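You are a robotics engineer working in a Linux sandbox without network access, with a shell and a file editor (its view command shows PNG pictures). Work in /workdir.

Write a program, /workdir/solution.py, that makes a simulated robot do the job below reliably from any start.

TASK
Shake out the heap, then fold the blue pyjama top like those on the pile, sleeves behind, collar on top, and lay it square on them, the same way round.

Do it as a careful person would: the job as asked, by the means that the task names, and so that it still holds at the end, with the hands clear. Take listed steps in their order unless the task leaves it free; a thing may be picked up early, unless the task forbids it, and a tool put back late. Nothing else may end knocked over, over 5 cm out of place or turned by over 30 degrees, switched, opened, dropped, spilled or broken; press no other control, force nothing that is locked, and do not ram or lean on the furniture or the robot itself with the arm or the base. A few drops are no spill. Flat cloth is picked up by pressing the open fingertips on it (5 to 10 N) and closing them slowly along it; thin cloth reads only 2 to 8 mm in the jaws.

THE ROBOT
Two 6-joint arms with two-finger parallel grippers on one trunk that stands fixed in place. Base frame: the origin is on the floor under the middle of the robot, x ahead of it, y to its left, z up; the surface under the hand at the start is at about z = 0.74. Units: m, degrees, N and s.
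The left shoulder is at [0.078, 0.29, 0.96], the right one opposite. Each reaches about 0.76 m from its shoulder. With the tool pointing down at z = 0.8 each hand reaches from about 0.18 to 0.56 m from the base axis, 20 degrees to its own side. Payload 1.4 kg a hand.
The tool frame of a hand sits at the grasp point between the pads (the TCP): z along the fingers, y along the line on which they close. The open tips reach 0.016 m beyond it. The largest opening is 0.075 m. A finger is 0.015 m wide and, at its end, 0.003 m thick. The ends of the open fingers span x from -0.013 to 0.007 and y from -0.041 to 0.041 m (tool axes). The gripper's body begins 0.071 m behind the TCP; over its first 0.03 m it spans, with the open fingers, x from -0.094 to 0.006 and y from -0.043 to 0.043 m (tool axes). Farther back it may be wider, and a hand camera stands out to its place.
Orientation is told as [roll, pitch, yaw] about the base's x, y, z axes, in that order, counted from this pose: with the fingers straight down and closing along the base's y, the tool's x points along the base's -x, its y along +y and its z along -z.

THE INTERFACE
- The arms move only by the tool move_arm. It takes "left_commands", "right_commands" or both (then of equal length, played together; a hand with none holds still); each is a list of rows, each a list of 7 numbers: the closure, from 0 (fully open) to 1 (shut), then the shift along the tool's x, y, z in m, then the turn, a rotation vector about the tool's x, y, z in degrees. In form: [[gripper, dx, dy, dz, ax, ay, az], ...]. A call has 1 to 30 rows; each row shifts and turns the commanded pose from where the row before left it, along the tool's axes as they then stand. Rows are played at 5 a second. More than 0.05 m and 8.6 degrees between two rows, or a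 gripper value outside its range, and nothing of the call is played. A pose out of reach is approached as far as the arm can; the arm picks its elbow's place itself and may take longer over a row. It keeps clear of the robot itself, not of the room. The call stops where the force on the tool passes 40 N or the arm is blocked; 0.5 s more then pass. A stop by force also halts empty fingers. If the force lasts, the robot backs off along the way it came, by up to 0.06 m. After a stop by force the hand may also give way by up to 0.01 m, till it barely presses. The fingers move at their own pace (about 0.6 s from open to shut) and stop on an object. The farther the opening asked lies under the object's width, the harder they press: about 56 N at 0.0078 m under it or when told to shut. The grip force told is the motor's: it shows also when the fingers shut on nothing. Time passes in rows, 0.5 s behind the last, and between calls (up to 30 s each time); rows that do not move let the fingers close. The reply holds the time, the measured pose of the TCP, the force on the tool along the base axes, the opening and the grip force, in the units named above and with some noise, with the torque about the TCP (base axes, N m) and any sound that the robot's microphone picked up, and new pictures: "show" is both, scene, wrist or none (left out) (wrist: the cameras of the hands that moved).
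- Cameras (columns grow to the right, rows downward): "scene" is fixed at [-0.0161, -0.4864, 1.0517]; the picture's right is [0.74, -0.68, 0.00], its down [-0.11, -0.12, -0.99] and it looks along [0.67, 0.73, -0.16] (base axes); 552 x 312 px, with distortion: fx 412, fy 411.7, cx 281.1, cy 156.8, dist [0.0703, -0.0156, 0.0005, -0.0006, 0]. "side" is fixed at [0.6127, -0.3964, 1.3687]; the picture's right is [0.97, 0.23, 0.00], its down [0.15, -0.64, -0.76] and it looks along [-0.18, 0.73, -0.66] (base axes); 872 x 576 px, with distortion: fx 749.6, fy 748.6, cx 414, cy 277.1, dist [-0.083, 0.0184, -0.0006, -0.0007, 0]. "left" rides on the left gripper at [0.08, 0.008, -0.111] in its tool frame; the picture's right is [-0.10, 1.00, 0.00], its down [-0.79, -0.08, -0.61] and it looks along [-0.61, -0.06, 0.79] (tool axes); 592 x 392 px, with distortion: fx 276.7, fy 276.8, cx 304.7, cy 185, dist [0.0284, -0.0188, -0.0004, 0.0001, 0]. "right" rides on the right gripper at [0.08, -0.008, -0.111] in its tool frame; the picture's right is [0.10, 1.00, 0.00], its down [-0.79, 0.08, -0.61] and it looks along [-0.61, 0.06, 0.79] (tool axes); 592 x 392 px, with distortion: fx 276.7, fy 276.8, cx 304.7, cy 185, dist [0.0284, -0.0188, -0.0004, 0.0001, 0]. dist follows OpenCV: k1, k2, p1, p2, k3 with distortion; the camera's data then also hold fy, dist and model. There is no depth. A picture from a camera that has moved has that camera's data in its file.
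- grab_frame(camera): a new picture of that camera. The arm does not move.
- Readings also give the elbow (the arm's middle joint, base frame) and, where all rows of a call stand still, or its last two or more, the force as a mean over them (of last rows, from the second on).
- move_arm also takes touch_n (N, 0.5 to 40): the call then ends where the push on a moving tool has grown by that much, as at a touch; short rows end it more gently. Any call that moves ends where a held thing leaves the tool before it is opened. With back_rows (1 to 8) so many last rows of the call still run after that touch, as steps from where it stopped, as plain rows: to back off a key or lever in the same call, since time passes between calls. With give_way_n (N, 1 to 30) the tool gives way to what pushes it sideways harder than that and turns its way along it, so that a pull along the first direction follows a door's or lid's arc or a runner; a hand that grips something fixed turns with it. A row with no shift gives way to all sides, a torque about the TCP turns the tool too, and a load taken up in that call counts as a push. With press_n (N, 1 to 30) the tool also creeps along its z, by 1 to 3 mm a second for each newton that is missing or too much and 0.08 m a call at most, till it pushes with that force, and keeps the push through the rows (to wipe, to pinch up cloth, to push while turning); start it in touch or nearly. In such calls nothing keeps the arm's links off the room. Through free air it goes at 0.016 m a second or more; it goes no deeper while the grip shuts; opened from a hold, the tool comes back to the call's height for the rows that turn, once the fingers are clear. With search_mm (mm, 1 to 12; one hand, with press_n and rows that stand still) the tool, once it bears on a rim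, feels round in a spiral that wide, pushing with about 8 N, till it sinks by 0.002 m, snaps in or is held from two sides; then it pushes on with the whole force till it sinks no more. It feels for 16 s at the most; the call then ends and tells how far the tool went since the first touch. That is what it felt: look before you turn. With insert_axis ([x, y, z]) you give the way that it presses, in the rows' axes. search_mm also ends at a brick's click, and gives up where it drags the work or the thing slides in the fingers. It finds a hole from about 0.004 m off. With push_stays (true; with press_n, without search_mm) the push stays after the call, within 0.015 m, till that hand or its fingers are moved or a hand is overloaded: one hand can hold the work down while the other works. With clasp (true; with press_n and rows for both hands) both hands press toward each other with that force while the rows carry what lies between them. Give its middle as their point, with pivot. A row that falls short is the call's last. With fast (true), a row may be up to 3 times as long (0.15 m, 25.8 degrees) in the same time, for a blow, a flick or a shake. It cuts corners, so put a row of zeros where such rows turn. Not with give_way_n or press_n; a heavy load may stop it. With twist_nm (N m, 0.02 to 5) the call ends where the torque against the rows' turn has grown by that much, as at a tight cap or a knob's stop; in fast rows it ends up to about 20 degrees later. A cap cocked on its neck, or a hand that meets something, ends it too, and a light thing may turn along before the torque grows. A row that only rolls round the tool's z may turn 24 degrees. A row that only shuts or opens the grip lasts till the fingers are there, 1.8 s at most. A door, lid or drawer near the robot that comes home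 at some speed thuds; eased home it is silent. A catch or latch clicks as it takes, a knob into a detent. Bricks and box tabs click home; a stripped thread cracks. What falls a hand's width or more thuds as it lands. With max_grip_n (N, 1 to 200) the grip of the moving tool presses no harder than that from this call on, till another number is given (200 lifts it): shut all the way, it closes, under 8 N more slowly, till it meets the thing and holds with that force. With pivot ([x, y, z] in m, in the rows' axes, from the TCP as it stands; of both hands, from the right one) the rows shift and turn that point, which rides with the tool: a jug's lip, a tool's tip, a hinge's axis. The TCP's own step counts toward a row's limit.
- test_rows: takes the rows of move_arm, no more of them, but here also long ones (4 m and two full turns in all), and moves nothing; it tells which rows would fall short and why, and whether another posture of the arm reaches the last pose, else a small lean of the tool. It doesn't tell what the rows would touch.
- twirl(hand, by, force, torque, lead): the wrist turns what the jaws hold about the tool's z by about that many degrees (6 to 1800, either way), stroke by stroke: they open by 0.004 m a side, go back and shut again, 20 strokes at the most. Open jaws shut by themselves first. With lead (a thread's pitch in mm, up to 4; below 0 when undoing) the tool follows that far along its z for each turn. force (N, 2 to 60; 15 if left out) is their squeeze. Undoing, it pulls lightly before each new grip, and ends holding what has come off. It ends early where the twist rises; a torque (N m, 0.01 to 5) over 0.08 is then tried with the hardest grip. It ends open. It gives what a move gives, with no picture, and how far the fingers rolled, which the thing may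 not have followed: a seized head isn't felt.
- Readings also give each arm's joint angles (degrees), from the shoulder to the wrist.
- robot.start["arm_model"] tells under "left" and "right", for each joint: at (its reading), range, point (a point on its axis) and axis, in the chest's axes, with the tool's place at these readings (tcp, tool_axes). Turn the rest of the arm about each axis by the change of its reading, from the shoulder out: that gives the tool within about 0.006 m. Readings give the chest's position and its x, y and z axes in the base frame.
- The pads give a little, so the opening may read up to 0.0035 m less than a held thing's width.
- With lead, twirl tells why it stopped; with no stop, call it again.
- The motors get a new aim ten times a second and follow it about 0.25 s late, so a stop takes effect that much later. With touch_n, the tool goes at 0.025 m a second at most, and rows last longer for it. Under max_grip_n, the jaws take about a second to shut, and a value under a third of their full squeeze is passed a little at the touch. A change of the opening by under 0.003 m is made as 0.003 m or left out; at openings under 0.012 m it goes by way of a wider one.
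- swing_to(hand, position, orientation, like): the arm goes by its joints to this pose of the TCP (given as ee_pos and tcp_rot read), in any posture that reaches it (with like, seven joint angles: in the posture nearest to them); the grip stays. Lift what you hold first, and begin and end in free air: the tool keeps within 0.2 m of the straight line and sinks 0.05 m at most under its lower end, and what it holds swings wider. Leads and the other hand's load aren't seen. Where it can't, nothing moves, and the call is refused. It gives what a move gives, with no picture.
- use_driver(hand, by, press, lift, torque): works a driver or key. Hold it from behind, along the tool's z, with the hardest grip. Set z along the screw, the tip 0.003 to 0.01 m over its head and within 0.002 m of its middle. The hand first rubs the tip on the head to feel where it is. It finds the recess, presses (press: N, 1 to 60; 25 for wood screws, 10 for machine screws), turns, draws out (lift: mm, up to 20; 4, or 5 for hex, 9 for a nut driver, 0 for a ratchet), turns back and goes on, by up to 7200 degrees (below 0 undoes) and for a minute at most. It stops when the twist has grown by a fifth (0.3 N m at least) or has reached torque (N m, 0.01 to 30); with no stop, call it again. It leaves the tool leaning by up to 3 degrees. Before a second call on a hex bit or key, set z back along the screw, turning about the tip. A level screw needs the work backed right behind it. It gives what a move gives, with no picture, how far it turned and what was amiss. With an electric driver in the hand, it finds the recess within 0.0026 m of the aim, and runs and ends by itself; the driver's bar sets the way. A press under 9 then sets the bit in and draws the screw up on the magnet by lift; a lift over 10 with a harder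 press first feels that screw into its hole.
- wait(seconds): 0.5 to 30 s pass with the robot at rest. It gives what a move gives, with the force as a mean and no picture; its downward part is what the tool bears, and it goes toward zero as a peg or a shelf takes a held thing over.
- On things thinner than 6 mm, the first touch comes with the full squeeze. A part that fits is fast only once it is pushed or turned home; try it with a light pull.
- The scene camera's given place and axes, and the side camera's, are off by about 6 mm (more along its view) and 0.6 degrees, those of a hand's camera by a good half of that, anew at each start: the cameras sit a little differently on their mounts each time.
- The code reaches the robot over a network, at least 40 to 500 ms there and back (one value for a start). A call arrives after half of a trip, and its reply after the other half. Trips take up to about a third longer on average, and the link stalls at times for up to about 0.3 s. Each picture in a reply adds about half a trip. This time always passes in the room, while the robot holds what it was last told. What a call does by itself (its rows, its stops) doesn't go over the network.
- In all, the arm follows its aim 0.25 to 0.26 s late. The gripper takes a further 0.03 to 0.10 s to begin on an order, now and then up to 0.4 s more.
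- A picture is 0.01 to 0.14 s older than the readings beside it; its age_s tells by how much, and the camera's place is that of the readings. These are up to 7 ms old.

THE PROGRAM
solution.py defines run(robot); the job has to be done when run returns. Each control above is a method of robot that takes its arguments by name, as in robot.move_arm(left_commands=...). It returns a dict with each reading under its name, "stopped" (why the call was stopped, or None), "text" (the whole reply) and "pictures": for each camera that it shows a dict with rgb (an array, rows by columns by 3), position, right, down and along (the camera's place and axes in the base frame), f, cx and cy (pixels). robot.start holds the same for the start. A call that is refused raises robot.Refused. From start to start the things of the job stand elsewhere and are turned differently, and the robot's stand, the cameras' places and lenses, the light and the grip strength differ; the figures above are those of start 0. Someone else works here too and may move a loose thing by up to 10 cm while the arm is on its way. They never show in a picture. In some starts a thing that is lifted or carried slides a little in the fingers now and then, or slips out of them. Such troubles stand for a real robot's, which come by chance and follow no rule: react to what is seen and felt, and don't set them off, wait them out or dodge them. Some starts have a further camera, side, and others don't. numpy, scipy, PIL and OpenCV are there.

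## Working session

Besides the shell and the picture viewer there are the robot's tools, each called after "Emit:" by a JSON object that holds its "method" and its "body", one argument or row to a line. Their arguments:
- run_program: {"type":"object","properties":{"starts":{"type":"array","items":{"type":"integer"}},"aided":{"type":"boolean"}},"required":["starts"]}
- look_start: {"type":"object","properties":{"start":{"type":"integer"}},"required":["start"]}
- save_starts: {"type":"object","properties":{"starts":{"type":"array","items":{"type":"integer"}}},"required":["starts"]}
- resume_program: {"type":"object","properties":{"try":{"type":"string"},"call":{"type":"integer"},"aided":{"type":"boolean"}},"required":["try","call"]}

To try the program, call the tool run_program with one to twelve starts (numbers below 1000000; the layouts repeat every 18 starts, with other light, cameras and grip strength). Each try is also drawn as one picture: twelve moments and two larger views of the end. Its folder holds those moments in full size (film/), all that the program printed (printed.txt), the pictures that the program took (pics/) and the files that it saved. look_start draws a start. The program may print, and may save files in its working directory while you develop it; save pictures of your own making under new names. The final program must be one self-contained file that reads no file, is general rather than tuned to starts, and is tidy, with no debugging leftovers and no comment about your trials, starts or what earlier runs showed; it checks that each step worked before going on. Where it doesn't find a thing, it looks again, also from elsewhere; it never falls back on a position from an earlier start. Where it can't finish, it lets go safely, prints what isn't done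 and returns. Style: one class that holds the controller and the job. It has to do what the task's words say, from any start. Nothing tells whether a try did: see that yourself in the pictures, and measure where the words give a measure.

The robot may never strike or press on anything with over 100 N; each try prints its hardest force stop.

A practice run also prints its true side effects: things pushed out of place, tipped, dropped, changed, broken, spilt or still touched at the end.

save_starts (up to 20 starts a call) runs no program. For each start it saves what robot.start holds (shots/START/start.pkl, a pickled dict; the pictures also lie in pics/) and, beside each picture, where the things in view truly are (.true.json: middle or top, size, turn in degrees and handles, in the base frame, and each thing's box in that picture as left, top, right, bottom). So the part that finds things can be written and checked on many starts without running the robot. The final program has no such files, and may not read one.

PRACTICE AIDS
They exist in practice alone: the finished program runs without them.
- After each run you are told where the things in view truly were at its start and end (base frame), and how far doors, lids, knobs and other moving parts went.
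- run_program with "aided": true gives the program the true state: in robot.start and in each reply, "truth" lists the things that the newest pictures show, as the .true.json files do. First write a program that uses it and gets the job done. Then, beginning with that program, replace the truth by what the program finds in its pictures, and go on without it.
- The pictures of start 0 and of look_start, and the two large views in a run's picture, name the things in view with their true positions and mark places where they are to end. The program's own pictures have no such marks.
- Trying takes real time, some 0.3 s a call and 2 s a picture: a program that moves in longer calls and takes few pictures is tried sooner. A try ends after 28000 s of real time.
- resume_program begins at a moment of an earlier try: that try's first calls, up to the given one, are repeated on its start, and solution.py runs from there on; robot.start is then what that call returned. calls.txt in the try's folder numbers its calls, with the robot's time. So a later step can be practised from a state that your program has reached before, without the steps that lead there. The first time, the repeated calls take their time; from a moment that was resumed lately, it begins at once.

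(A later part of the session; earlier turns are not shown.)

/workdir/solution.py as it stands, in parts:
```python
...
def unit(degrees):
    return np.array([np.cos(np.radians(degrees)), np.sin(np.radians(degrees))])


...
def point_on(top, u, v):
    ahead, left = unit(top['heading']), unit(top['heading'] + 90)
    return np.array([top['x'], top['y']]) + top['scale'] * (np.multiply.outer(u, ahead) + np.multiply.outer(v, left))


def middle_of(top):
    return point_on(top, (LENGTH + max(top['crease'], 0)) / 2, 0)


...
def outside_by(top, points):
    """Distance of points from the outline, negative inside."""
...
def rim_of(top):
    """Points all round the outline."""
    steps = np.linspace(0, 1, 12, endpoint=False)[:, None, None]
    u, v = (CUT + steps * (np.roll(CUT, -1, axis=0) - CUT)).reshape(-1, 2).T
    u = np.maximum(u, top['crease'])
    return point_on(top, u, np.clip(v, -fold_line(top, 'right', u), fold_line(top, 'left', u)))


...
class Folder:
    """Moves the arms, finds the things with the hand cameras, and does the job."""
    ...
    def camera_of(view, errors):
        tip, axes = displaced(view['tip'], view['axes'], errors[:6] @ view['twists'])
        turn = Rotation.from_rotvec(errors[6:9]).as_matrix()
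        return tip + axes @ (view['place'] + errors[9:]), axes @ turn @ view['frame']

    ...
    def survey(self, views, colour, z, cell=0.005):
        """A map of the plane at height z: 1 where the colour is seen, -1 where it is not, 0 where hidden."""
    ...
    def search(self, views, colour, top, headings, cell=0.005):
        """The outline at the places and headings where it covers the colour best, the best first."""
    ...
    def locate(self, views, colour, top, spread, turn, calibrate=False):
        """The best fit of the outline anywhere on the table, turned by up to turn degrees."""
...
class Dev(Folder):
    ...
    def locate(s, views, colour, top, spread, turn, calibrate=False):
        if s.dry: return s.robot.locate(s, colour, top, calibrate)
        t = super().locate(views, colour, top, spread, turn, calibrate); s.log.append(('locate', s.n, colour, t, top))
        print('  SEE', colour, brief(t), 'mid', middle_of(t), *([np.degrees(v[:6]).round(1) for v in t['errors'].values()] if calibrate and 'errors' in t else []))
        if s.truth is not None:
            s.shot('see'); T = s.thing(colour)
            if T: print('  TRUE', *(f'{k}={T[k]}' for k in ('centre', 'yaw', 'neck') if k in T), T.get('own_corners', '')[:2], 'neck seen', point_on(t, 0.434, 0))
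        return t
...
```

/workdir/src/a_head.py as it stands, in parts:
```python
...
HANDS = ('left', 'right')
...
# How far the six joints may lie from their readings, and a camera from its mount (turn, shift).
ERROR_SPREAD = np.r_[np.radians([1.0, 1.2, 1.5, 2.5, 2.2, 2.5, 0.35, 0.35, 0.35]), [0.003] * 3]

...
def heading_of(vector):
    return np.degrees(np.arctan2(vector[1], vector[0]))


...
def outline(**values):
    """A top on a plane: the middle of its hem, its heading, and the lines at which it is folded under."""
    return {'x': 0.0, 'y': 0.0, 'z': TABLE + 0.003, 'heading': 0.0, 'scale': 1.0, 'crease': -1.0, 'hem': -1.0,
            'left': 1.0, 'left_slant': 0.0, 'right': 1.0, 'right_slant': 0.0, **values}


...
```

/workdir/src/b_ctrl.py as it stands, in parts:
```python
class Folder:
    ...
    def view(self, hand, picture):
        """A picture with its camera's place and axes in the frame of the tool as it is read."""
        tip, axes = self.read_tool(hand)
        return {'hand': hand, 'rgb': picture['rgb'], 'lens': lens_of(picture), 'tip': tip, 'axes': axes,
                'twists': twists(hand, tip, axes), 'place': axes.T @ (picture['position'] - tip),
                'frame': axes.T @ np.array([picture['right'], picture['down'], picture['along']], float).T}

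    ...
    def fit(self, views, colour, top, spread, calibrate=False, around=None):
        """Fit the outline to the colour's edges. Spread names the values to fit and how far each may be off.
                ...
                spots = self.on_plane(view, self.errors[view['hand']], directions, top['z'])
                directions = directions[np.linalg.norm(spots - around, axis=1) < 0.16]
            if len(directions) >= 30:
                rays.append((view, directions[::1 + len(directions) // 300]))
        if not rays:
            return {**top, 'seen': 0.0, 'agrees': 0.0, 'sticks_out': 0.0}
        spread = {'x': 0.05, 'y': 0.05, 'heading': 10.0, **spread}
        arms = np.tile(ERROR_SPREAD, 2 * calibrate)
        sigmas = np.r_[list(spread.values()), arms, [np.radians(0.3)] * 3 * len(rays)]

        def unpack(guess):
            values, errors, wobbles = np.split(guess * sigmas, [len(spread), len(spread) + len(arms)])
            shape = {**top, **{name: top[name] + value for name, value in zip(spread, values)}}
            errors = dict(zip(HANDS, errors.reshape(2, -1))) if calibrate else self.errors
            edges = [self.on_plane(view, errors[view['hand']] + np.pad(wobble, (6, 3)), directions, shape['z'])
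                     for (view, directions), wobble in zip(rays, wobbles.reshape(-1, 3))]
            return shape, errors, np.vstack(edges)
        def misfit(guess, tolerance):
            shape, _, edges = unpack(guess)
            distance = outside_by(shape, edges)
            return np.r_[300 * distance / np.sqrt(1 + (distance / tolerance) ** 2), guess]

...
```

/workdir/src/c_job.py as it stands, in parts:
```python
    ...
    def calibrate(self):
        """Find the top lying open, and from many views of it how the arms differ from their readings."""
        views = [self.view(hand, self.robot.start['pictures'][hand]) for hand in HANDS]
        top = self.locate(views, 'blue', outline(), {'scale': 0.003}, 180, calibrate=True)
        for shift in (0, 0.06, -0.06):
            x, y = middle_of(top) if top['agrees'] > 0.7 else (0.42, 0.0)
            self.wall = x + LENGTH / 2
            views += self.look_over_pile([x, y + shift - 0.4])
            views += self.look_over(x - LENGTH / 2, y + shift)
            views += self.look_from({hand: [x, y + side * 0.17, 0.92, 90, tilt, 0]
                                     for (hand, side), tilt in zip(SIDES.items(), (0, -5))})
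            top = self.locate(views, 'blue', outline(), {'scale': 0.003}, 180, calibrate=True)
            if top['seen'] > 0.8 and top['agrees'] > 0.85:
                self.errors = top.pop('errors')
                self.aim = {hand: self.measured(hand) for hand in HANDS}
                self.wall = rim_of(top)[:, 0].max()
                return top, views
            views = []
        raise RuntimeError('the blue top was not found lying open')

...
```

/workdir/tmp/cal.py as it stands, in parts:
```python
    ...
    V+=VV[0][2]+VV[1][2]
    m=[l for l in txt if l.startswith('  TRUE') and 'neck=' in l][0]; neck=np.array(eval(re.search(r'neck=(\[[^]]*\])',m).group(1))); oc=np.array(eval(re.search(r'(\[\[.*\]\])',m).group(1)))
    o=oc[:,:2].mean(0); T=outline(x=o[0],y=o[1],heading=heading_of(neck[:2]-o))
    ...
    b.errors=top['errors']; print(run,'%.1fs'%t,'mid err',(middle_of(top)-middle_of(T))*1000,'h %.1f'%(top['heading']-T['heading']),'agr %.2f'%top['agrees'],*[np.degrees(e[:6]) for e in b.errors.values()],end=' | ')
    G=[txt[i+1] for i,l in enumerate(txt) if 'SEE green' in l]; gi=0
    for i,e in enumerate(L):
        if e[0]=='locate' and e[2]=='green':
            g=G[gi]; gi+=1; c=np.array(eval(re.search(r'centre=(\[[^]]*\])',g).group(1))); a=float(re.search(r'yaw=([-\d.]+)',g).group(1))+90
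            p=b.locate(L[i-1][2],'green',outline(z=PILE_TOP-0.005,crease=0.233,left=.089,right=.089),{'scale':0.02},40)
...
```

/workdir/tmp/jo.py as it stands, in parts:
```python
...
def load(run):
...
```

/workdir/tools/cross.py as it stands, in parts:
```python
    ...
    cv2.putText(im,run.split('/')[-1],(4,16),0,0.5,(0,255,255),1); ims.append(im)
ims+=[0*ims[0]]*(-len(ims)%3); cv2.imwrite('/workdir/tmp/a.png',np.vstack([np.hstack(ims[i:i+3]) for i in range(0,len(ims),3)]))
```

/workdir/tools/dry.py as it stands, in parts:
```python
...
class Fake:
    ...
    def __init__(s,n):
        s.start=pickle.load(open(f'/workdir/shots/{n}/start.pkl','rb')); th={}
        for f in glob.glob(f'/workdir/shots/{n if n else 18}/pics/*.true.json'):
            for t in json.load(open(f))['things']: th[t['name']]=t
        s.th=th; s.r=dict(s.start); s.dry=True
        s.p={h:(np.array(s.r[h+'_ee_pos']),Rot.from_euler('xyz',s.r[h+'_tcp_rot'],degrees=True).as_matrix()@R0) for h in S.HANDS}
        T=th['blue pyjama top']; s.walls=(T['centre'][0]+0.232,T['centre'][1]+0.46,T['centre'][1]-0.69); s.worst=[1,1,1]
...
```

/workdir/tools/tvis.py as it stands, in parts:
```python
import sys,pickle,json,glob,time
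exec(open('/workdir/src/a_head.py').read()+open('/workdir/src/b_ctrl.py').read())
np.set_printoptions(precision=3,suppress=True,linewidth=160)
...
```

```bash
cd /workdir; cat > tmp/cr.py <<'P'
import sys,re,glob,pickle,cv2,numpy as np
sys.path.insert(0,'/workdir'); import solution as S
from solution import *
np.set_printoptions(precision=1,suppress=True,linewidth=220)
b=Folder.__new__(Folder)
def mism(views,top,spots):
    grid,votes=b.survey(views,'blue',top['z']); near=np.min([np.linalg.norm(grid-s,axis=-1) for s in spots],0)<0.2
    d=outside_by(top,grid[near]); v=votes[near]; return (np.sum((d>0.015)&(v>0))+np.sum((d<-0.015)&(v<0)))/max(np.sum((d<0)&(v!=0)),1)
for run in sorted(glob.glob('/workdir/runs/018_*'),key=lambda r:int(r.split('start')[1])):
    L=pickle.load(open(run+'/log.pkl','rb')); txt=open(run+'/log.txt').read().split('\n')
    i=[i for i,e in enumerate(L) if e[0]=='locate' and e[2]=='blue' and 0.744<e[3]['z']<0.77][-1]; e=[x for x in L[:i] if x[0]=='views'][-1]; P=L[i][3]; b.errors=e[3]
    k=[j for j,l in enumerate(txt) if 'SEE blue' in l and 'z=0.745' in l][-1]; neck=np.array(eval(re.search(r'neck=(\[[^]]*\])',txt[k+1]).group(1)))[:2]
    k=[j for j,l in enumerate(txt) if 'SEE blue' in l and 'z=0.743' in l][-1]; n0=np.array(eval(re.search(r'neck=(\[[^]]*\])',txt[k+1]).group(1)))[:2]; j0=[i for i,x in enumerate(L) if x[0]=='locate' and x[2]=='blue' and x[3]['z']<0.744][-1]; T0=L[j0][3]; bias=point_on(T0,0.434,0)-n0
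    Q=b.locate(e[2],'blue',{**L[i][4],'left':0.24,'right':0.24,'left_slant':-0.135,'right_slant':-0.135},{'scale':0.003,'crease':0.02,'hem':0.02,'left':0.02,'right':0.02,'left_slant':0.1,'right_slant':0.1},30)
    nv=L[i+1][2]; sp=[point_on(Q,u,0.089) for u in (0.24,0.39)]; nv0=[x for x in L[j0:] if x[0]=='views'][0][2]; sp0=[point_on(T0,0.22,v) for v in (0.14,-0.14)]
    print(run.split('start')[1].ljust(4),'bias',bias*1000,'old',(point_on(P,0.434,0)-neck)*1000,'%.1f'%P['heading'],'new',(point_on(Q,0.434,0)-neck)*1000,'%.1f'%Q['heading'],' '.join('%s %.3f'%(k,Q[k]) for k in ('crease','hem','left','right','seen','agrees','sticks_out')),
      'mism',np.array([mism(nv,{**Q,'x':Q['x']+dx,'y':Q['y']+dy},sp) for dx,dy in ((0,0),(.03,0),(-.03,0),(0,.03),(0,-.03))])*100,np.array([mism(nv0,{**T0,'x':T0['x']+dx,'y':T0['y']+dy},sp0) for dx,dy in ((0,0),(.03,0),(-.03,0),(0,.03))])*100)
P
python3 tmp/cr.py
```

```text
9    bias [ 4.7 -7.5] old [ 7.8 -2.7] -79.6 new [ 8.8 -2.7] -79.6 crease 0.220 hem 0.432 left 0.224 right 0.236 seen 0.686 agrees 0.841 sticks_out 0.006 mism [ 0.1  2.3  5.   8.8 13. ] [0.6 4.5 3.7 7.4]
10   bias [-6. -4.] old [-7.8 -5.5] -78.1 new [-7.6 -6.5] -78.2 crease 0.215 hem 0.426 left 0.233 right 0.256 seen 0.809 agrees 0.858 sticks_out 0.004 mism [ 0.5  4.3  3.4 10.8 11.7] [0.  4.  3.1 7.8]
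11   bias [-4.3 18.5] old [2.9 8.6] -79.6 new [2.7 9.3] -79.2 crease 0.222 hem 0.428 left 0.205 right 0.240 seen 0.745 agrees 0.822 sticks_out 0.005 mism [ 0.1  2.4  4.8  9.9 13.4] [0.8 4.  4.  9.3]
13   bias [7.  5.5] old [14.1  3. ] -80.4 new [14.4  1.7] -80.5 crease 0.220 hem 0.432 left 0.226 right 0.242 seen 0.775 agrees 0.824 sticks_out 0.005 mism [ 0.5  3.3  5.   7.3 14.2] [1.9 4.6 5.6 8.4]
14   bias [ 2.9 -3.8] old [-0.4  1.4] -79.9 new [ 0.2 -3.4] -79.8 crease 0.216 hem 0.400 left 0.182 right 0.242 seen 0.897 agrees 0.847 sticks_out 0.011 mism [ 0.6  0.8  7.4  6.7 17.2] [0.1 3.5 3.4 7. ]
17   bias [-18.2  -0.6] old [-8.1  0.7] -79.4 new [-8.4  3.1] -79.0 crease 0.217 hem 0.426 left 0.210 right 0.229 seen 0.853 agrees 0.892 sticks_out 0.006 mism [ 7.3  1.8 18.6 21.7 15.6] [0.  2.  4.4 7.5]
18   bias [ 6.3 18.6] old [15.9 14.6] -78.5 new [16.7 13. ] -78.1 crease 0.217 hem 0.418 left 0.233 right 0.247 seen 0.760 agrees 0.863 sticks_out 0.006 mism [ 0.2  3.3  6.5 14.8  7.5] [0.  2.8 3.7 5.7]
19   bias [-0.1 -5.7] old [13.5  8. ] -77.2 new [13.5  7.3] -77.2 crease 0.219 hem 0.423 left 0.224 right 0.240 seen 0.799 agrees 0.889 sticks_out 0.008 mism [ 0.3  2.1  6.3 13.2 10.2] [0.1 3.5 4.  6.9]
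20   bias [ 8.3 17. ] old [15.2 10.2] -79.0 new [16.3 10.2] -78.9 crease 0.215 hem 0.425 left 0.214 right 0.242 seen 0.824 agrees 0.904 sticks_out 0.004 mism [ 0.   3.3  3.6  7.2 13.4] [0.  3.9 3.3 6.9]
23   bias [  2.3 -23.4] old [  1.7 -11.7] -78.1 new [  2.7 -11.6] -77.9 crease 0.216 hem 0.424 left 0.219 right 0.237 seen 0.853 agrees 0.932 sticks_out 0.004 mism [ 0.   2.6  4.3  8.4 13.1] [0.3 3.9 3.8 6.3]
24   bias [16.4  2.5] old [20.6 -1.4] -78.4 new [21.3 -1.1] -78.4 crease 0.221 hem 0.434 left 0.232 right 0.251 seen 0.740 agrees 0.947 sticks_out 0.005 mism [ 0.1  4.3  3.7  6.4 14.6] [0.  3.7 4.1 7.5]
1002 bias [  9.5 -23.7] old [  7.4 -16.9] -77.7 new [  7.4 -15.6] -77.4 crease 0.223 hem 0.428 left 0.200 right 0.250 seen 0.750 agrees 0.930 sticks_out 0.005 mism [ 0.1  4.   3.1  7.8 14.4] [0.3 4.  4.3 7.2]
```

```bash
cd /workdir; cat > tmp/cr2.py <<'P'
import sys,re,glob,pickle,cv2,numpy as np
sys.path.insert(0,'/workdir'); import solution as S
from solution import *
b=Folder.__new__(Folder); ims=[]; W,H=600,340; c=0.001
for n in sys.argv[1:]:
    run='/workdir/runs/018_start'+n; L=pickle.load(open(run+'/log.pkl','rb'))
    i=[i for i,e in enumerate(L) if e[0]=='locate' and e[2]=='blue' and 0.744<e[3]['z']<0.77][-1]; e=[x for x in L[:i] if x[0]=='views'][-1]; b.errors=e[3]
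    P=b.locate(e[2],'blue',{**L[i][4],'left':0.24,'right':0.24,'left_slant':-0.135,'right_slant':-0.135},{'scale':0.003,'crease':0.02,'hem':0.02,'left':0.02,'right':0.02,'left_slant':0.1,'right_slant':0.1},30); m,h=middle_of(P),P['heading']
    a,l=np.meshgrid((H/2-np.arange(H))*c,(W/2-np.arange(W))*c,indexing='ij'); g=m+a[...,None]*unit(h)+l[...,None]*unit(h+90)
    for v in e[2]+L[i+1][2][:1]:
        pl,fr=Folder.camera_of(v,e[3][v['hand']]); loc=(np.dstack([g,np.full((H,W),0.746)])-pl)@fr
        px=cv2.projectPoints(loc.reshape(-1,3),np.zeros(3),np.zeros(3),*v['lens'])[0].reshape(H,W,2).astype(np.float32); px[np.hypot(loc[...,0],loc[...,1])>1.4*loc[...,2]]=-1
        im=cv2.remap(v['rgb'][:,:,::-1].copy(),px,None,cv2.INTER_CUBIC); pix=lambda p:(int(W/2-(p-m)@unit(h+90)/c),int(H/2-(p-m)@unit(h)/c))
        for p in rim_of(P): cv2.circle(im,pix(p),1,(0,0,255),-1)
        cv2.putText(im,n+v['hand'],(4,16),0,0.5,(0,255,255),1); ims.append(im)
cv2.imwrite('/workdir/tmp/a.png',np.vstack([np.hstack(ims[i:i+3]) for i in range(0,len(ims),3)]))
P
python3 tmp/cr2.py 19 17 23 14
```

```text
(no output)
```

View /workdir/tmp/a.png

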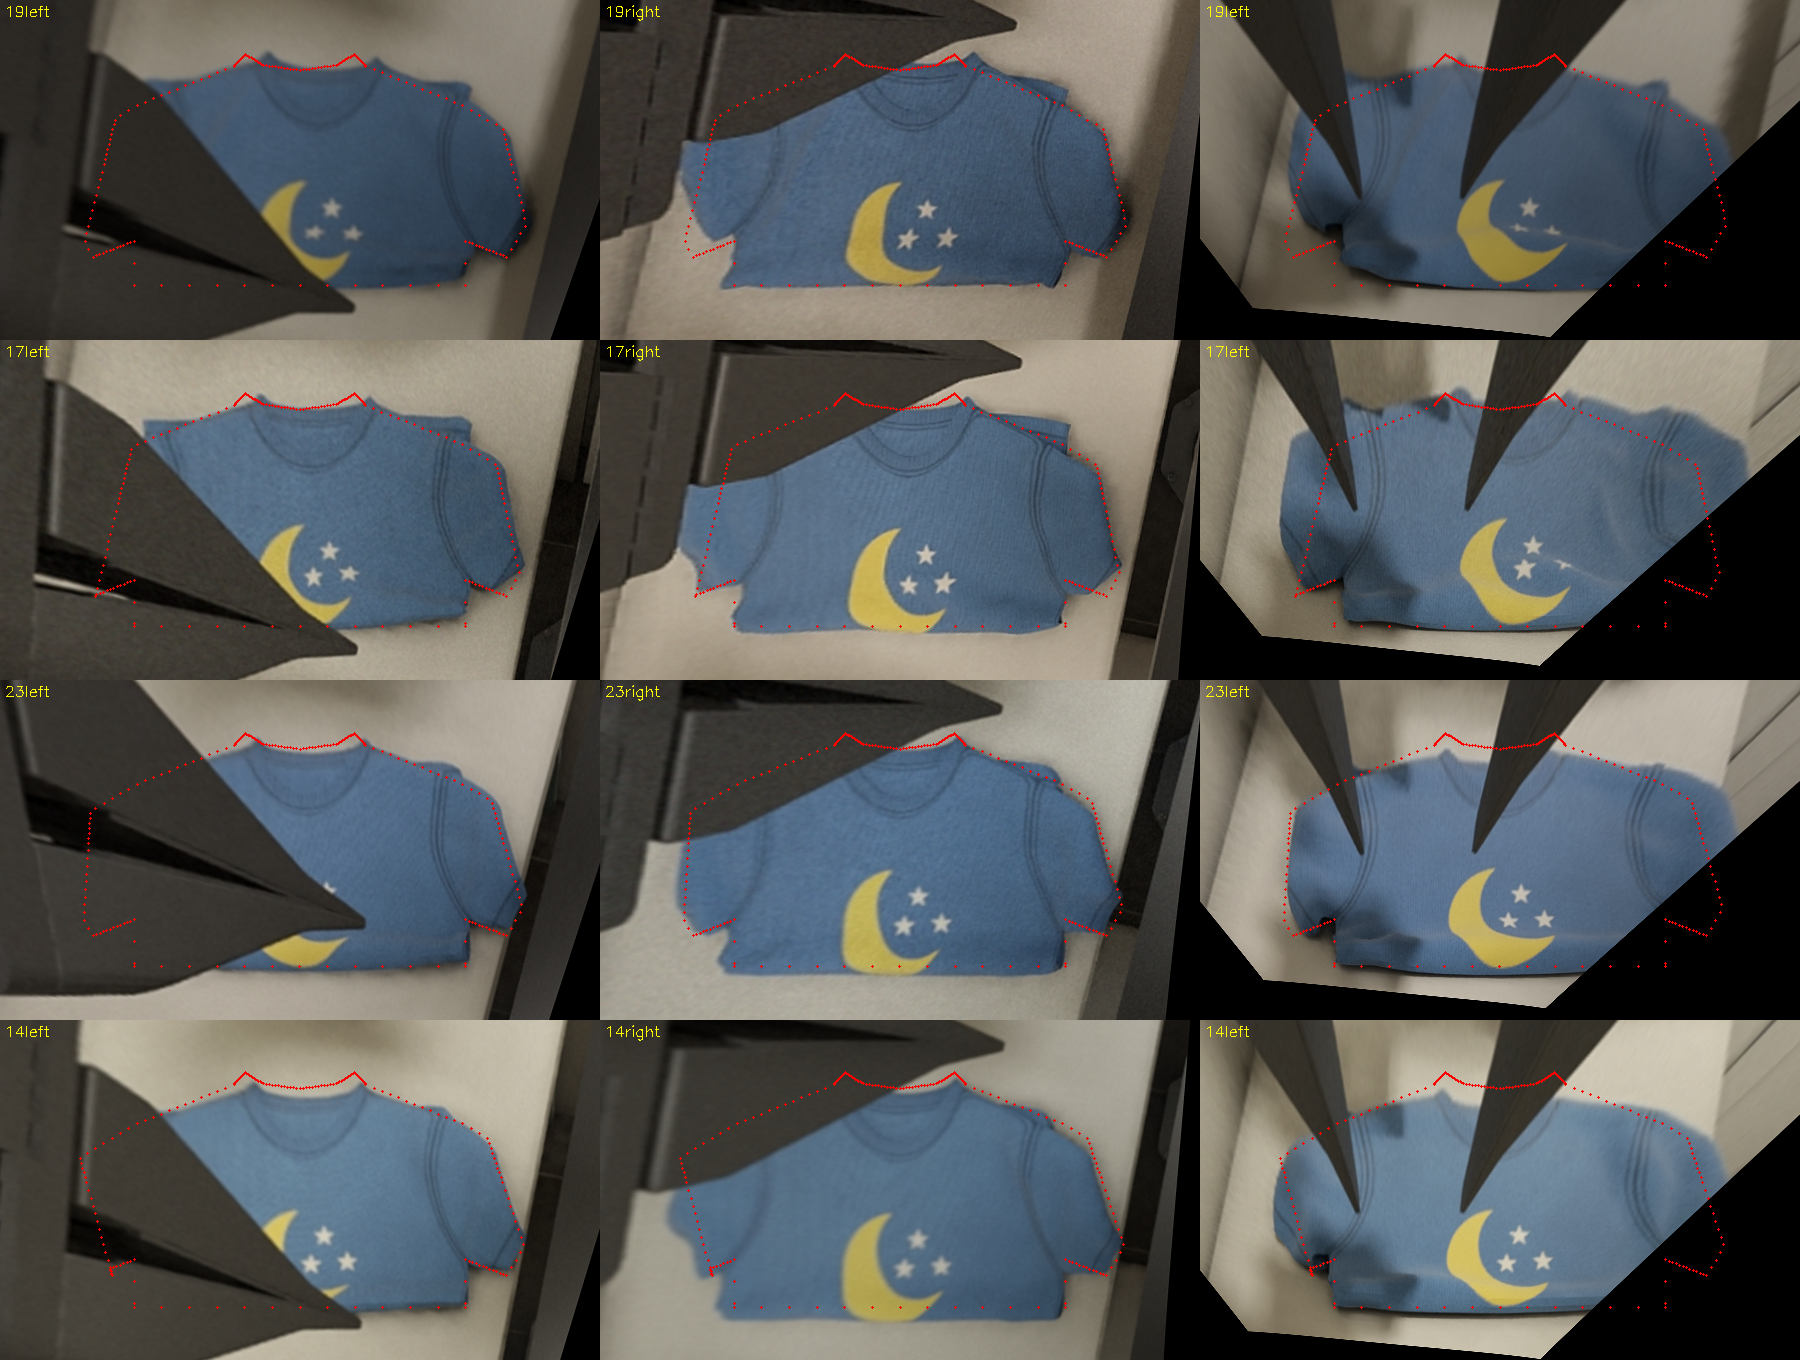

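```bash
cd /workdir; cat > tmp/cal2.py <<'P'
import sys,re,glob,pickle,time,numpy as np
src=open('/workdir/src/a_head.py').read()+open('/workdir/src/b_ctrl.py').read()+open('/workdir/src/c_job.py').read()
np.set_printoptions(precision=1,suppress=True,linewidth=220)
def test(name,subs):
    s=src
    for a,b in subs: assert a in s,a; s=s.replace(a,b)
    G={}; exec(s,G); globals().update({k:v for k,v in G.items() if not k.startswith('__')}); E=[]
    for run in sorted(glob.glob('/workdir/runs/018_*')):
        n=int(run.split('start')[1]); L=pickle.load(open(run+'/log.pkl','rb')); txt=open(run+'/log.txt').read().split('\n')
        class R: start=pickle.load(open(f'/workdir/shots/{n}/start.pkl','rb'))
        b=Folder(R); V=[b.view(h,R.start['pictures'][h]) for h in HANDS]; VV=[e for e in L if e[0]=='views']; V+=VV[0][2]+VV[1][2]+VV[2][2]
        m=[l for l in txt if l.startswith('  TRUE') and 'neck=' in l][0]; neck=np.array(eval(re.search(r'neck=(\[[^]]*\])',m).group(1))); oc=np.array(eval(re.search(r'(\[\[.*\]\])',m).group(1)))
        o=oc[:,:2].mean(0); T=outline(x=o[0],y=o[1],heading=heading_of(neck[:2]-o))
        top=b.fit(V,'blue',T,{'scale':0.003},True); b.errors=top['errors']; e=list((middle_of(top)-middle_of(T))*1000)+[top['heading']-T['heading']]
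        Gs=[txt[i+1] for i,l in enumerate(txt) if 'SEE green' in l]; i=[i for i,x in enumerate(L) if x[0]=='locate' and x[2]=='green'][-1]; c=np.array(eval(re.search(r'centre=(\[[^]]*\])',Gs[-1]).group(1)))
        P=[b.fit([v],'green',L[i][3],{'scale':0.015}) for v in L[i-1][2]]; pm=[(middle_of(p)-c[:2])*1000 for p in P]
        zs=[]
        E.append(e+list(pm[1])+list(pm[0]-pm[1])+[top['agrees']*100])
    E=np.array(E); print(name.ljust(22),'mean',E.mean(0),'sd',E.std(0))
test('base',[])
test('wob.6',[('np.radians(0.3)] * 3','np.radians(0.6)] * 3')])
test('w100',[('np.r_[300 * distance','np.r_[100 * distance')])
test('w50',[('np.r_[300 * distance','np.r_[50 * distance')])
test('w100 wob.5',[('np.r_[300 * distance','np.r_[100 * distance'),('np.radians(0.3)] * 3','np.radians(0.5)] * 3')])
test('w100 tight',[('np.r_[300 * distance','np.r_[100 * distance'),('[1.0, 1.2, 1.5, 2.5','[0.6, 0.8, 1.0, 2.5')])
test('w300 tight',[('[1.0, 1.2, 1.5, 2.5','[0.5, 0.7, 1.0, 2.5'),('np.radians(0.3)] * 3','np.radians(0.5)] * 3')])
P
time python3 tmp/cal2.py
```

```text
base                   mean [ 2.7 -0.2 -0.1 -4.3 -1.1  0.5 -1.5 97.1] sd [ 8.7  8.8  1.4 11.8  8.5  2.5  2.4  1. ]
wob.6                  mean [ 2.8  0.   0.  -8.7  0.9  3.6 -2.  97.1] sd [ 8.8  7.8  1.3 10.9  8.5  3.6  2.9  1. ]
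w100                   mean [ 0.5  0.6 -0.2 -4.3  0.1  0.  -4.  97.1] sd [ 8.7  6.9  1.1 11.7  6.7  2.5  3.   1. ]
w50                    mean [-2.3  1.9 -0.  -5.6  2.   0.1 -7.7 95.1] sd [ 8.6  4.4  0.8 10.9  4.4  3.8  3.7  2.4]
w100 wob.5             mean [ 1.8  1.2  0.  -3.2  0.3 -0.5 -2.9 97. ] sd [ 8.8  5.8  1.1 11.   6.2  2.2  2.3  1. ]
w100 tight             mean [ 0.1  1.3 -0.1 -4.3  0.8  0.2 -4.1 97.1] sd [ 8.8  4.7  0.9 11.   4.9  3.2  2.8  1. ]
w300 tight             mean [ 2.5  1.1  0.1 -6.6  1.2  2.5 -1.5 97. ] sd [ 9.3  5.1  1.1 10.1  6.1  3.   2.4  1. ]
real	1m19.109s
user	2m25.637s
sys	0m0.427s
```

```bash
cd /workdir && wc -l src/*.py dev/f3.py && cat src/a_head.py
```

```text
  234 src/a_head.py
  265 src/b_ctrl.py
  244 src/c_job.py
   67 src/z_debug.py
   31 dev/f3.py
  841 total
"""Fold the blue pyjama top and lay it on the pile of folded tops.

The top stays face up throughout. For each fold the hands pinch the two ends of the fold line,
lift until the cloth beyond the line hangs free, and lay it down so that this part ends underneath.
The first lift takes the whole top into the air, where it is shaken out; the last one ends on the pile.

A pose is [x, y, z, yaw, tilt, lean] of the fingertips. Tilt turns the tool about the line on which
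the fingers close, so both tips stay level; lean turns it sideways.
"""
import cv2
import numpy as np
from scipy.optimize import least_squares
from scipy.spatial import cKDTree
from scipy.spatial.transform import Rotation

HANDS = ('left', 'right')
SIDES = {'left': 1, 'right': -1}
TABLE = 0.74
TIP = 0.015                       # from the TCP to the fingertips
DOWN = np.diag([-1.0, 1.0, -1.0])  # tool axes with the fingers straight down
UP = np.array([0, 0, 1.0, 0, 0, 0])

# The arm: base of each shoulder, link lengths, and the stand that carries both.
SHOULDER = {'left': np.array([0.06, 0.3, 0.96]), 'right': np.array([0.06, -0.3, 0.96])}
UPPER_ARM, FOREARM, WRIST, ELBOW_BEND = 0.264, 0.2522, 0.074, np.radians(13.76)
JOINT_LIMITS = np.array([118, 175, 88, 88, 118])
STAND_MIDDLE, STAND_HALF = np.array([0.04, 0, 0.83]), np.array([0.12, 0.41, 0.03])

# How far the six joints may lie from their readings, and a camera from its mount (turn, shift).
ERROR_SPREAD = np.r_[np.radians([1.0, 1.2, 1.5, 2.5, 2.2, 2.5, 0.35, 0.35, 0.35]), [0.003] * 3]

# Balls that cover an arm: the link that each rides on, its place in that link's axes, and its radius.
# The links start at the shoulder, the elbow, the knuckle (where the last two joints cross) and the fingertips.
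BALLS = np.array(
    [[0, 0, 0, z, 0.04] for z in (0.09, 0.15, 0.21)]
    + [[1, 0.01, 0, 0, 0.07], [1, 0.05, 0, 0.06, 0.045], [1, 0.04, 0, 0.12, 0.035], [1, 0.02, 0, 0.18, 0.035],
       [1, 0, 0, FOREARM, 0.04], [2, 0.07, 0, 0, 0.038], [2, 0.03, 0, -0.04, 0.03],
       [3, -0.044, 0, -0.18, 0.035], [3, -0.044, 0, -0.135, 0.035], [3, -0.005, 0, -0.05, 0.02],
       [3, 0.08, 0, -0.126, 0.008], [3, 0.04, 0, -0.138, 0]]
    + [[3, x, y, -0.098, 0.015] for x in (-0.084, -0.004) for y in (-0.033, 0.033)])
LINKS, RADII = BALLS[:, 0].astype(int), BALLS[:, 4]

# The cut of the tops: u runs from the hem to the collar, v from the middle to the left.
HALF_CUT = np.array([(0, 0.166), (0.263, 0.166), (0.247, 0.207), (0.340, 0.263), (0.399, 0.163),
                     (0.438, 0.066), (0.450, 0.055), (0.439, 0.037), (0.434, 0)])
CUT = np.vstack([HALF_CUT, HALF_CUT[-2::-1] * [1, -1]])
LENGTH, HALF_SPAN = HALF_CUT.max(axis=0)
HALF_WIDTH = 0.089                # of a folded top
CREASE = 0.22                     # where it is folded across, so that the hem stays hidden
PILE_TOP = TABLE + 0.042
PILE_HALF = np.array([0.115, 0.095])
CREASE_GRIP = 0.14                # how far from the middle each hand pinches the crease
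SIDE_GRIPS = {'left': 0.24, 'right': 0.392}   # where along the left fold each hand pinches
REACH = 0.70                      # from the left shoulder, with room to choose the hand's angles
PINCH_OPENING = 0.06
PLEAT = 0.02                      # how far a pinched fold reaches up between the fingers


# ---------------------------------------------------------------- geometry

def unit(degrees):
    return np.array([np.cos(np.radians(degrees)), np.sin(np.radians(degrees))])


def heading_of(vector):
    return np.degrees(np.arctan2(vector[1], vector[0]))


def wrapped(degrees):
    return (degrees + 180) % 360 - 180


def dot(a, b):
    return (a * b).sum(-1)


def normalised(vectors):
    return vectors / (np.linalg.norm(vectors, axis=-1, keepdims=True) + 1e-12)


def axes_of(poses):
    """Tool axes (as columns) of one pose or of many."""
    euler = np.asarray(poses, float)[..., [3, 5, 4]] * [1, 1, -1]
    turns = Rotation.from_euler('ZXY', euler.reshape(-1, 3), degrees=True).as_matrix()
    return (turns @ DOWN).reshape(euler.shape[:-1] + (3, 3))


def pose_of(point, axes):
    yaw, lean, tilt = Rotation.from_matrix(axes @ DOWN).as_euler('ZXY', degrees=True)
    return np.r_[point, yaw, -tilt, lean]


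def linkage(hand, tip, axes):
    """The arm behind each tool pose: the axes of its six joints, a point on each, and the joints' angles."""
    x, z, base = axes[..., 0], axes[..., 2], SHOULDER[hand]
    knuckle = tip - (0.1663 + TIP) * z - 0.044 * x
    out = normalised((knuckle - base) * [1, 1, 0])
    up = np.broadcast_to(UP[:3], out.shape)
    side = np.cross(up, out)
    link = normalised(z - dot(z, side)[..., None] * side)
    wrist, shoulder = knuckle - WRIST * link, base + 0.02 * out
    ahead, above = dot(wrist - shoulder, out), (wrist - shoulder)[..., 2]
    span = np.hypot(ahead, above)
    bend = np.arccos(np.clip((span ** 2 - UPPER_ARM ** 2 - FOREARM ** 2) / (2 * UPPER_ARM * FOREARM), -1, 1))
    rise = np.arctan2(ahead, above) - np.arctan2(FOREARM * np.sin(bend), UPPER_ARM + FOREARM * np.cos(bend))
    pitch = np.arctan2(dot(link, out), link[..., 2]) - rise - bend - ELBOW_BEND
    swing = np.arcsin(np.clip(dot(z, side), -1, 1))
    across = np.cross(side, link)
    roll = np.arctan2(dot(np.cross(across, x), z), dot(across, x))
    elbow = shoulder + UPPER_ARM * (out * np.sin(rise)[..., None] + up * np.cos(rise)[..., None])
    return (np.stack([up, side, side, side, -across, z], -2),
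            np.stack([base + 0 * out, shoulder, elbow, wrist, knuckle, knuckle], -2),
            np.stack([np.arctan2(out[..., 1], out[..., 0]), rise, bend + ELBOW_BEND, pitch, swing, roll], -1))


def twists(hand, tip, axes):
    """How the fingertips turn and shift with each joint."""
    hinges, pivots, _ = linkage(hand, tip, axes)
    return np.concatenate([hinges, np.cross(hinges, tip[..., None, :] - pivots)], -1)


def displaced(tip, axes, twist):
    return tip + twist[..., 3:], Rotation.from_rotvec(twist[..., :3]).as_matrix() @ axes


def posture(hand, poses, errors):
    """For each pose: the room left to the joints' limits (degrees), and the middles of the arm's balls."""
    tip, axes = poses[..., :3], axes_of(poses)
    hinges, pivots, angles = linkage(hand, tip, axes)
    side, (shoulder, elbow, wrist, knuckle) = hinges[..., 1, :], np.moveaxis(pivots, -2, 0)[1:5]
    stretch = UPPER_ARM + FOREARM - np.linalg.norm(wrist - shoulder, axis=-1, keepdims=True)
    slack = np.concatenate([350 * stretch, JOINT_LIMITS - abs(wrapped(np.degrees(angles - errors)))[..., 1:]], -1)
    frames = [np.stack([np.cross(along, side), side, along], -1)
              for along in (normalised(elbow - shoulder), normalised(wrist - elbow), normalised(knuckle - wrist))]
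    frames, origins = np.stack(frames + [axes], -3), np.stack([shoulder, elbow, knuckle, tip], -2)
    return slack, origins[..., LINKS, :] + np.einsum('...kij,kj->...ki', frames[..., LINKS, :, :], BALLS[:, 1:4])


def box_distance(points, half):
    beyond = abs(points) - half
    return np.linalg.norm(np.maximum(beyond, 0), axis=-1) + np.minimum(beyond.max(-1), 0)


def ball_gaps(one, other):
    apart = np.linalg.norm(one[..., :, None, :] - other[..., None, :, :], axis=-1)
    return (apart - RADII[:, None] - RADII).min(-1)


# ---------------------------------------------------------------- the outline of a top

def outline(**values):
    """A top on a plane: the middle of its hem, its heading, and the lines at which it is folded under."""
    return {'x': 0.0, 'y': 0.0, 'z': TABLE + 0.003, 'heading': 0.0, 'scale': 1.0, 'crease': -1.0, 'hem': -1.0,
            'left': 1.0, 'left_slant': 0.0, 'right': 1.0, 'right_slant': 0.0, **values}


def folded(**values):
    return outline(**{'z': PILE_TOP - 0.005, 'crease': 0.233, 'left': HALF_WIDTH, 'right': HALF_WIDTH, **values})


def point_on(top, u, v):
    ahead, left = unit(top['heading']), unit(top['heading'] + 90)
    return np.array([top['x'], top['y']]) + top['scale'] * (np.multiply.outer(u, ahead) + np.multiply.outer(v, left))


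def middle_of(top):
    return point_on(top, (LENGTH + max(top['crease'], 0)) / 2, 0)


def cloth_coordinates(top, points):
    offset = (points[..., :2] - [top['x'], top['y']]) / top['scale']
    return offset @ unit(top['heading']), offset @ unit(top['heading'] + 90)


def fold_line(top, side, u):
    """How far from the middle the fold on that side lies."""
    return top[side] + top[side + '_slant'] * (u / LENGTH - 0.5)


def outside_by(top, points):
    """Distance of points from the outline, negative inside."""
    u, v = cloth_coordinates(top, points)
    edges = np.roll(CUT, -1, axis=0) - CUT
    du, dv = u[..., None] - CUT[:, 0], v[..., None] - CUT[:, 1]
    along = np.clip((du * edges[:, 0] + dv * edges[:, 1]) / dot(edges, edges), 0, 1)
    distance = np.hypot(du - along * edges[:, 0], dv - along * edges[:, 1]).min(-1)
    crossings = ((dv < 0) != (dv < edges[:, 1])) & (du < edges[:, 0] * dv / (edges[:, 1] + 1e-12))
    distance = np.where(crossings.sum(-1) % 2, -distance, distance)
    distance = np.minimum(distance, np.maximum(u - top['hem'], abs(v) - CUT[0, 1]))
    return np.max([distance, v - fold_line(top, 'left', u), -v - fold_line(top, 'right', u), top['crease'] - u], 0)


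def rim_of(top):
    """Points all round the outline."""
    steps = np.linspace(0, 1, 12, endpoint=False)[:, None, None]
    u, v = (CUT + steps * (np.roll(CUT, -1, axis=0) - CUT)).reshape(-1, 2).T
    u = np.maximum(u, top['crease'])
    return point_on(top, u, np.clip(v, -fold_line(top, 'right', u), fold_line(top, 'left', u)))


# ---------------------------------------------------------------- pictures

def find_colour(rgb, colour):
    """The pixels of that colour, the pixels where something may hide it, and the points of its visible edge."""
    red, green, blue = np.moveaxis(cv2.GaussianBlur(rgb.astype(np.float32), (0, 0), 0.8), 2, 0)
    total = red + green + blue + 12
    blueness, greenness = (blue - red) / total, (green - (red + blue) / 2) / total
    plain = (blueness > -0.14) & (blueness < 0.06) & (abs(greenness) < 0.05)
    light = np.percentile(total[plain], 85) if plain.any() else 0
    tint, least = (blueness, 0.08) if colour == 'blue' else (np.where(blueness > -0.12, greenness, 0), 0.06)
    kernel = np.ones((5, 5), np.uint8)
    core = cv2.erode((tint > least).astype(np.uint8), kernel)
    dark = cv2.morphologyEx((plain & (total < 0.5 * light)).astype(np.uint8), cv2.MORPH_OPEN, kernel)
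    printed = ((blueness < -0.14) & (greenness > 0.03)).astype(np.uint8)
    hidden = cv2.dilate(dark | cv2.erode(printed, kernel[:3, :3]), kernel, iterations=2) > 0
    hidden[:3], hidden[-3:], hidden[:, :3], hidden[:, -3:] = True, True, True, True
    mask = np.zeros_like(core)
    if core.sum() < 100:
        return mask > 0, hidden, np.zeros((0, 2))
    ground = plain & (total > 0.6 * light)
    level = 0.45 * np.median(tint[core > 0]) + 0.55 * (np.median(tint[ground]) if ground.any() else 0)
    found = (tint > level).astype(np.uint8) & cv2.dilate(core, kernel, iterations=3)
    contours = cv2.findContours(found, cv2.RETR_EXTERNAL, cv2.CHAIN_APPROX_NONE)[0]
    contours = [c for c in contours if len(c) > 40]
    cv2.drawContours(mask, contours, -1, 1, cv2.FILLED)
    edge = np.vstack([c[:, 0] for c in contours] + [np.zeros((0, 2), int)])
    return mask > 0, hidden, edge[~hidden[edge[:, 1], edge[:, 0]]].astype(float)


def lens_of(picture):
    matrix = [[picture['f'], 0, picture['cx']], [0, picture.get('fy', picture['f']), picture['cy']], [0, 0, 1]]
    return np.array(matrix, float), np.array(picture.get('dist', np.zeros(5)), float)
```

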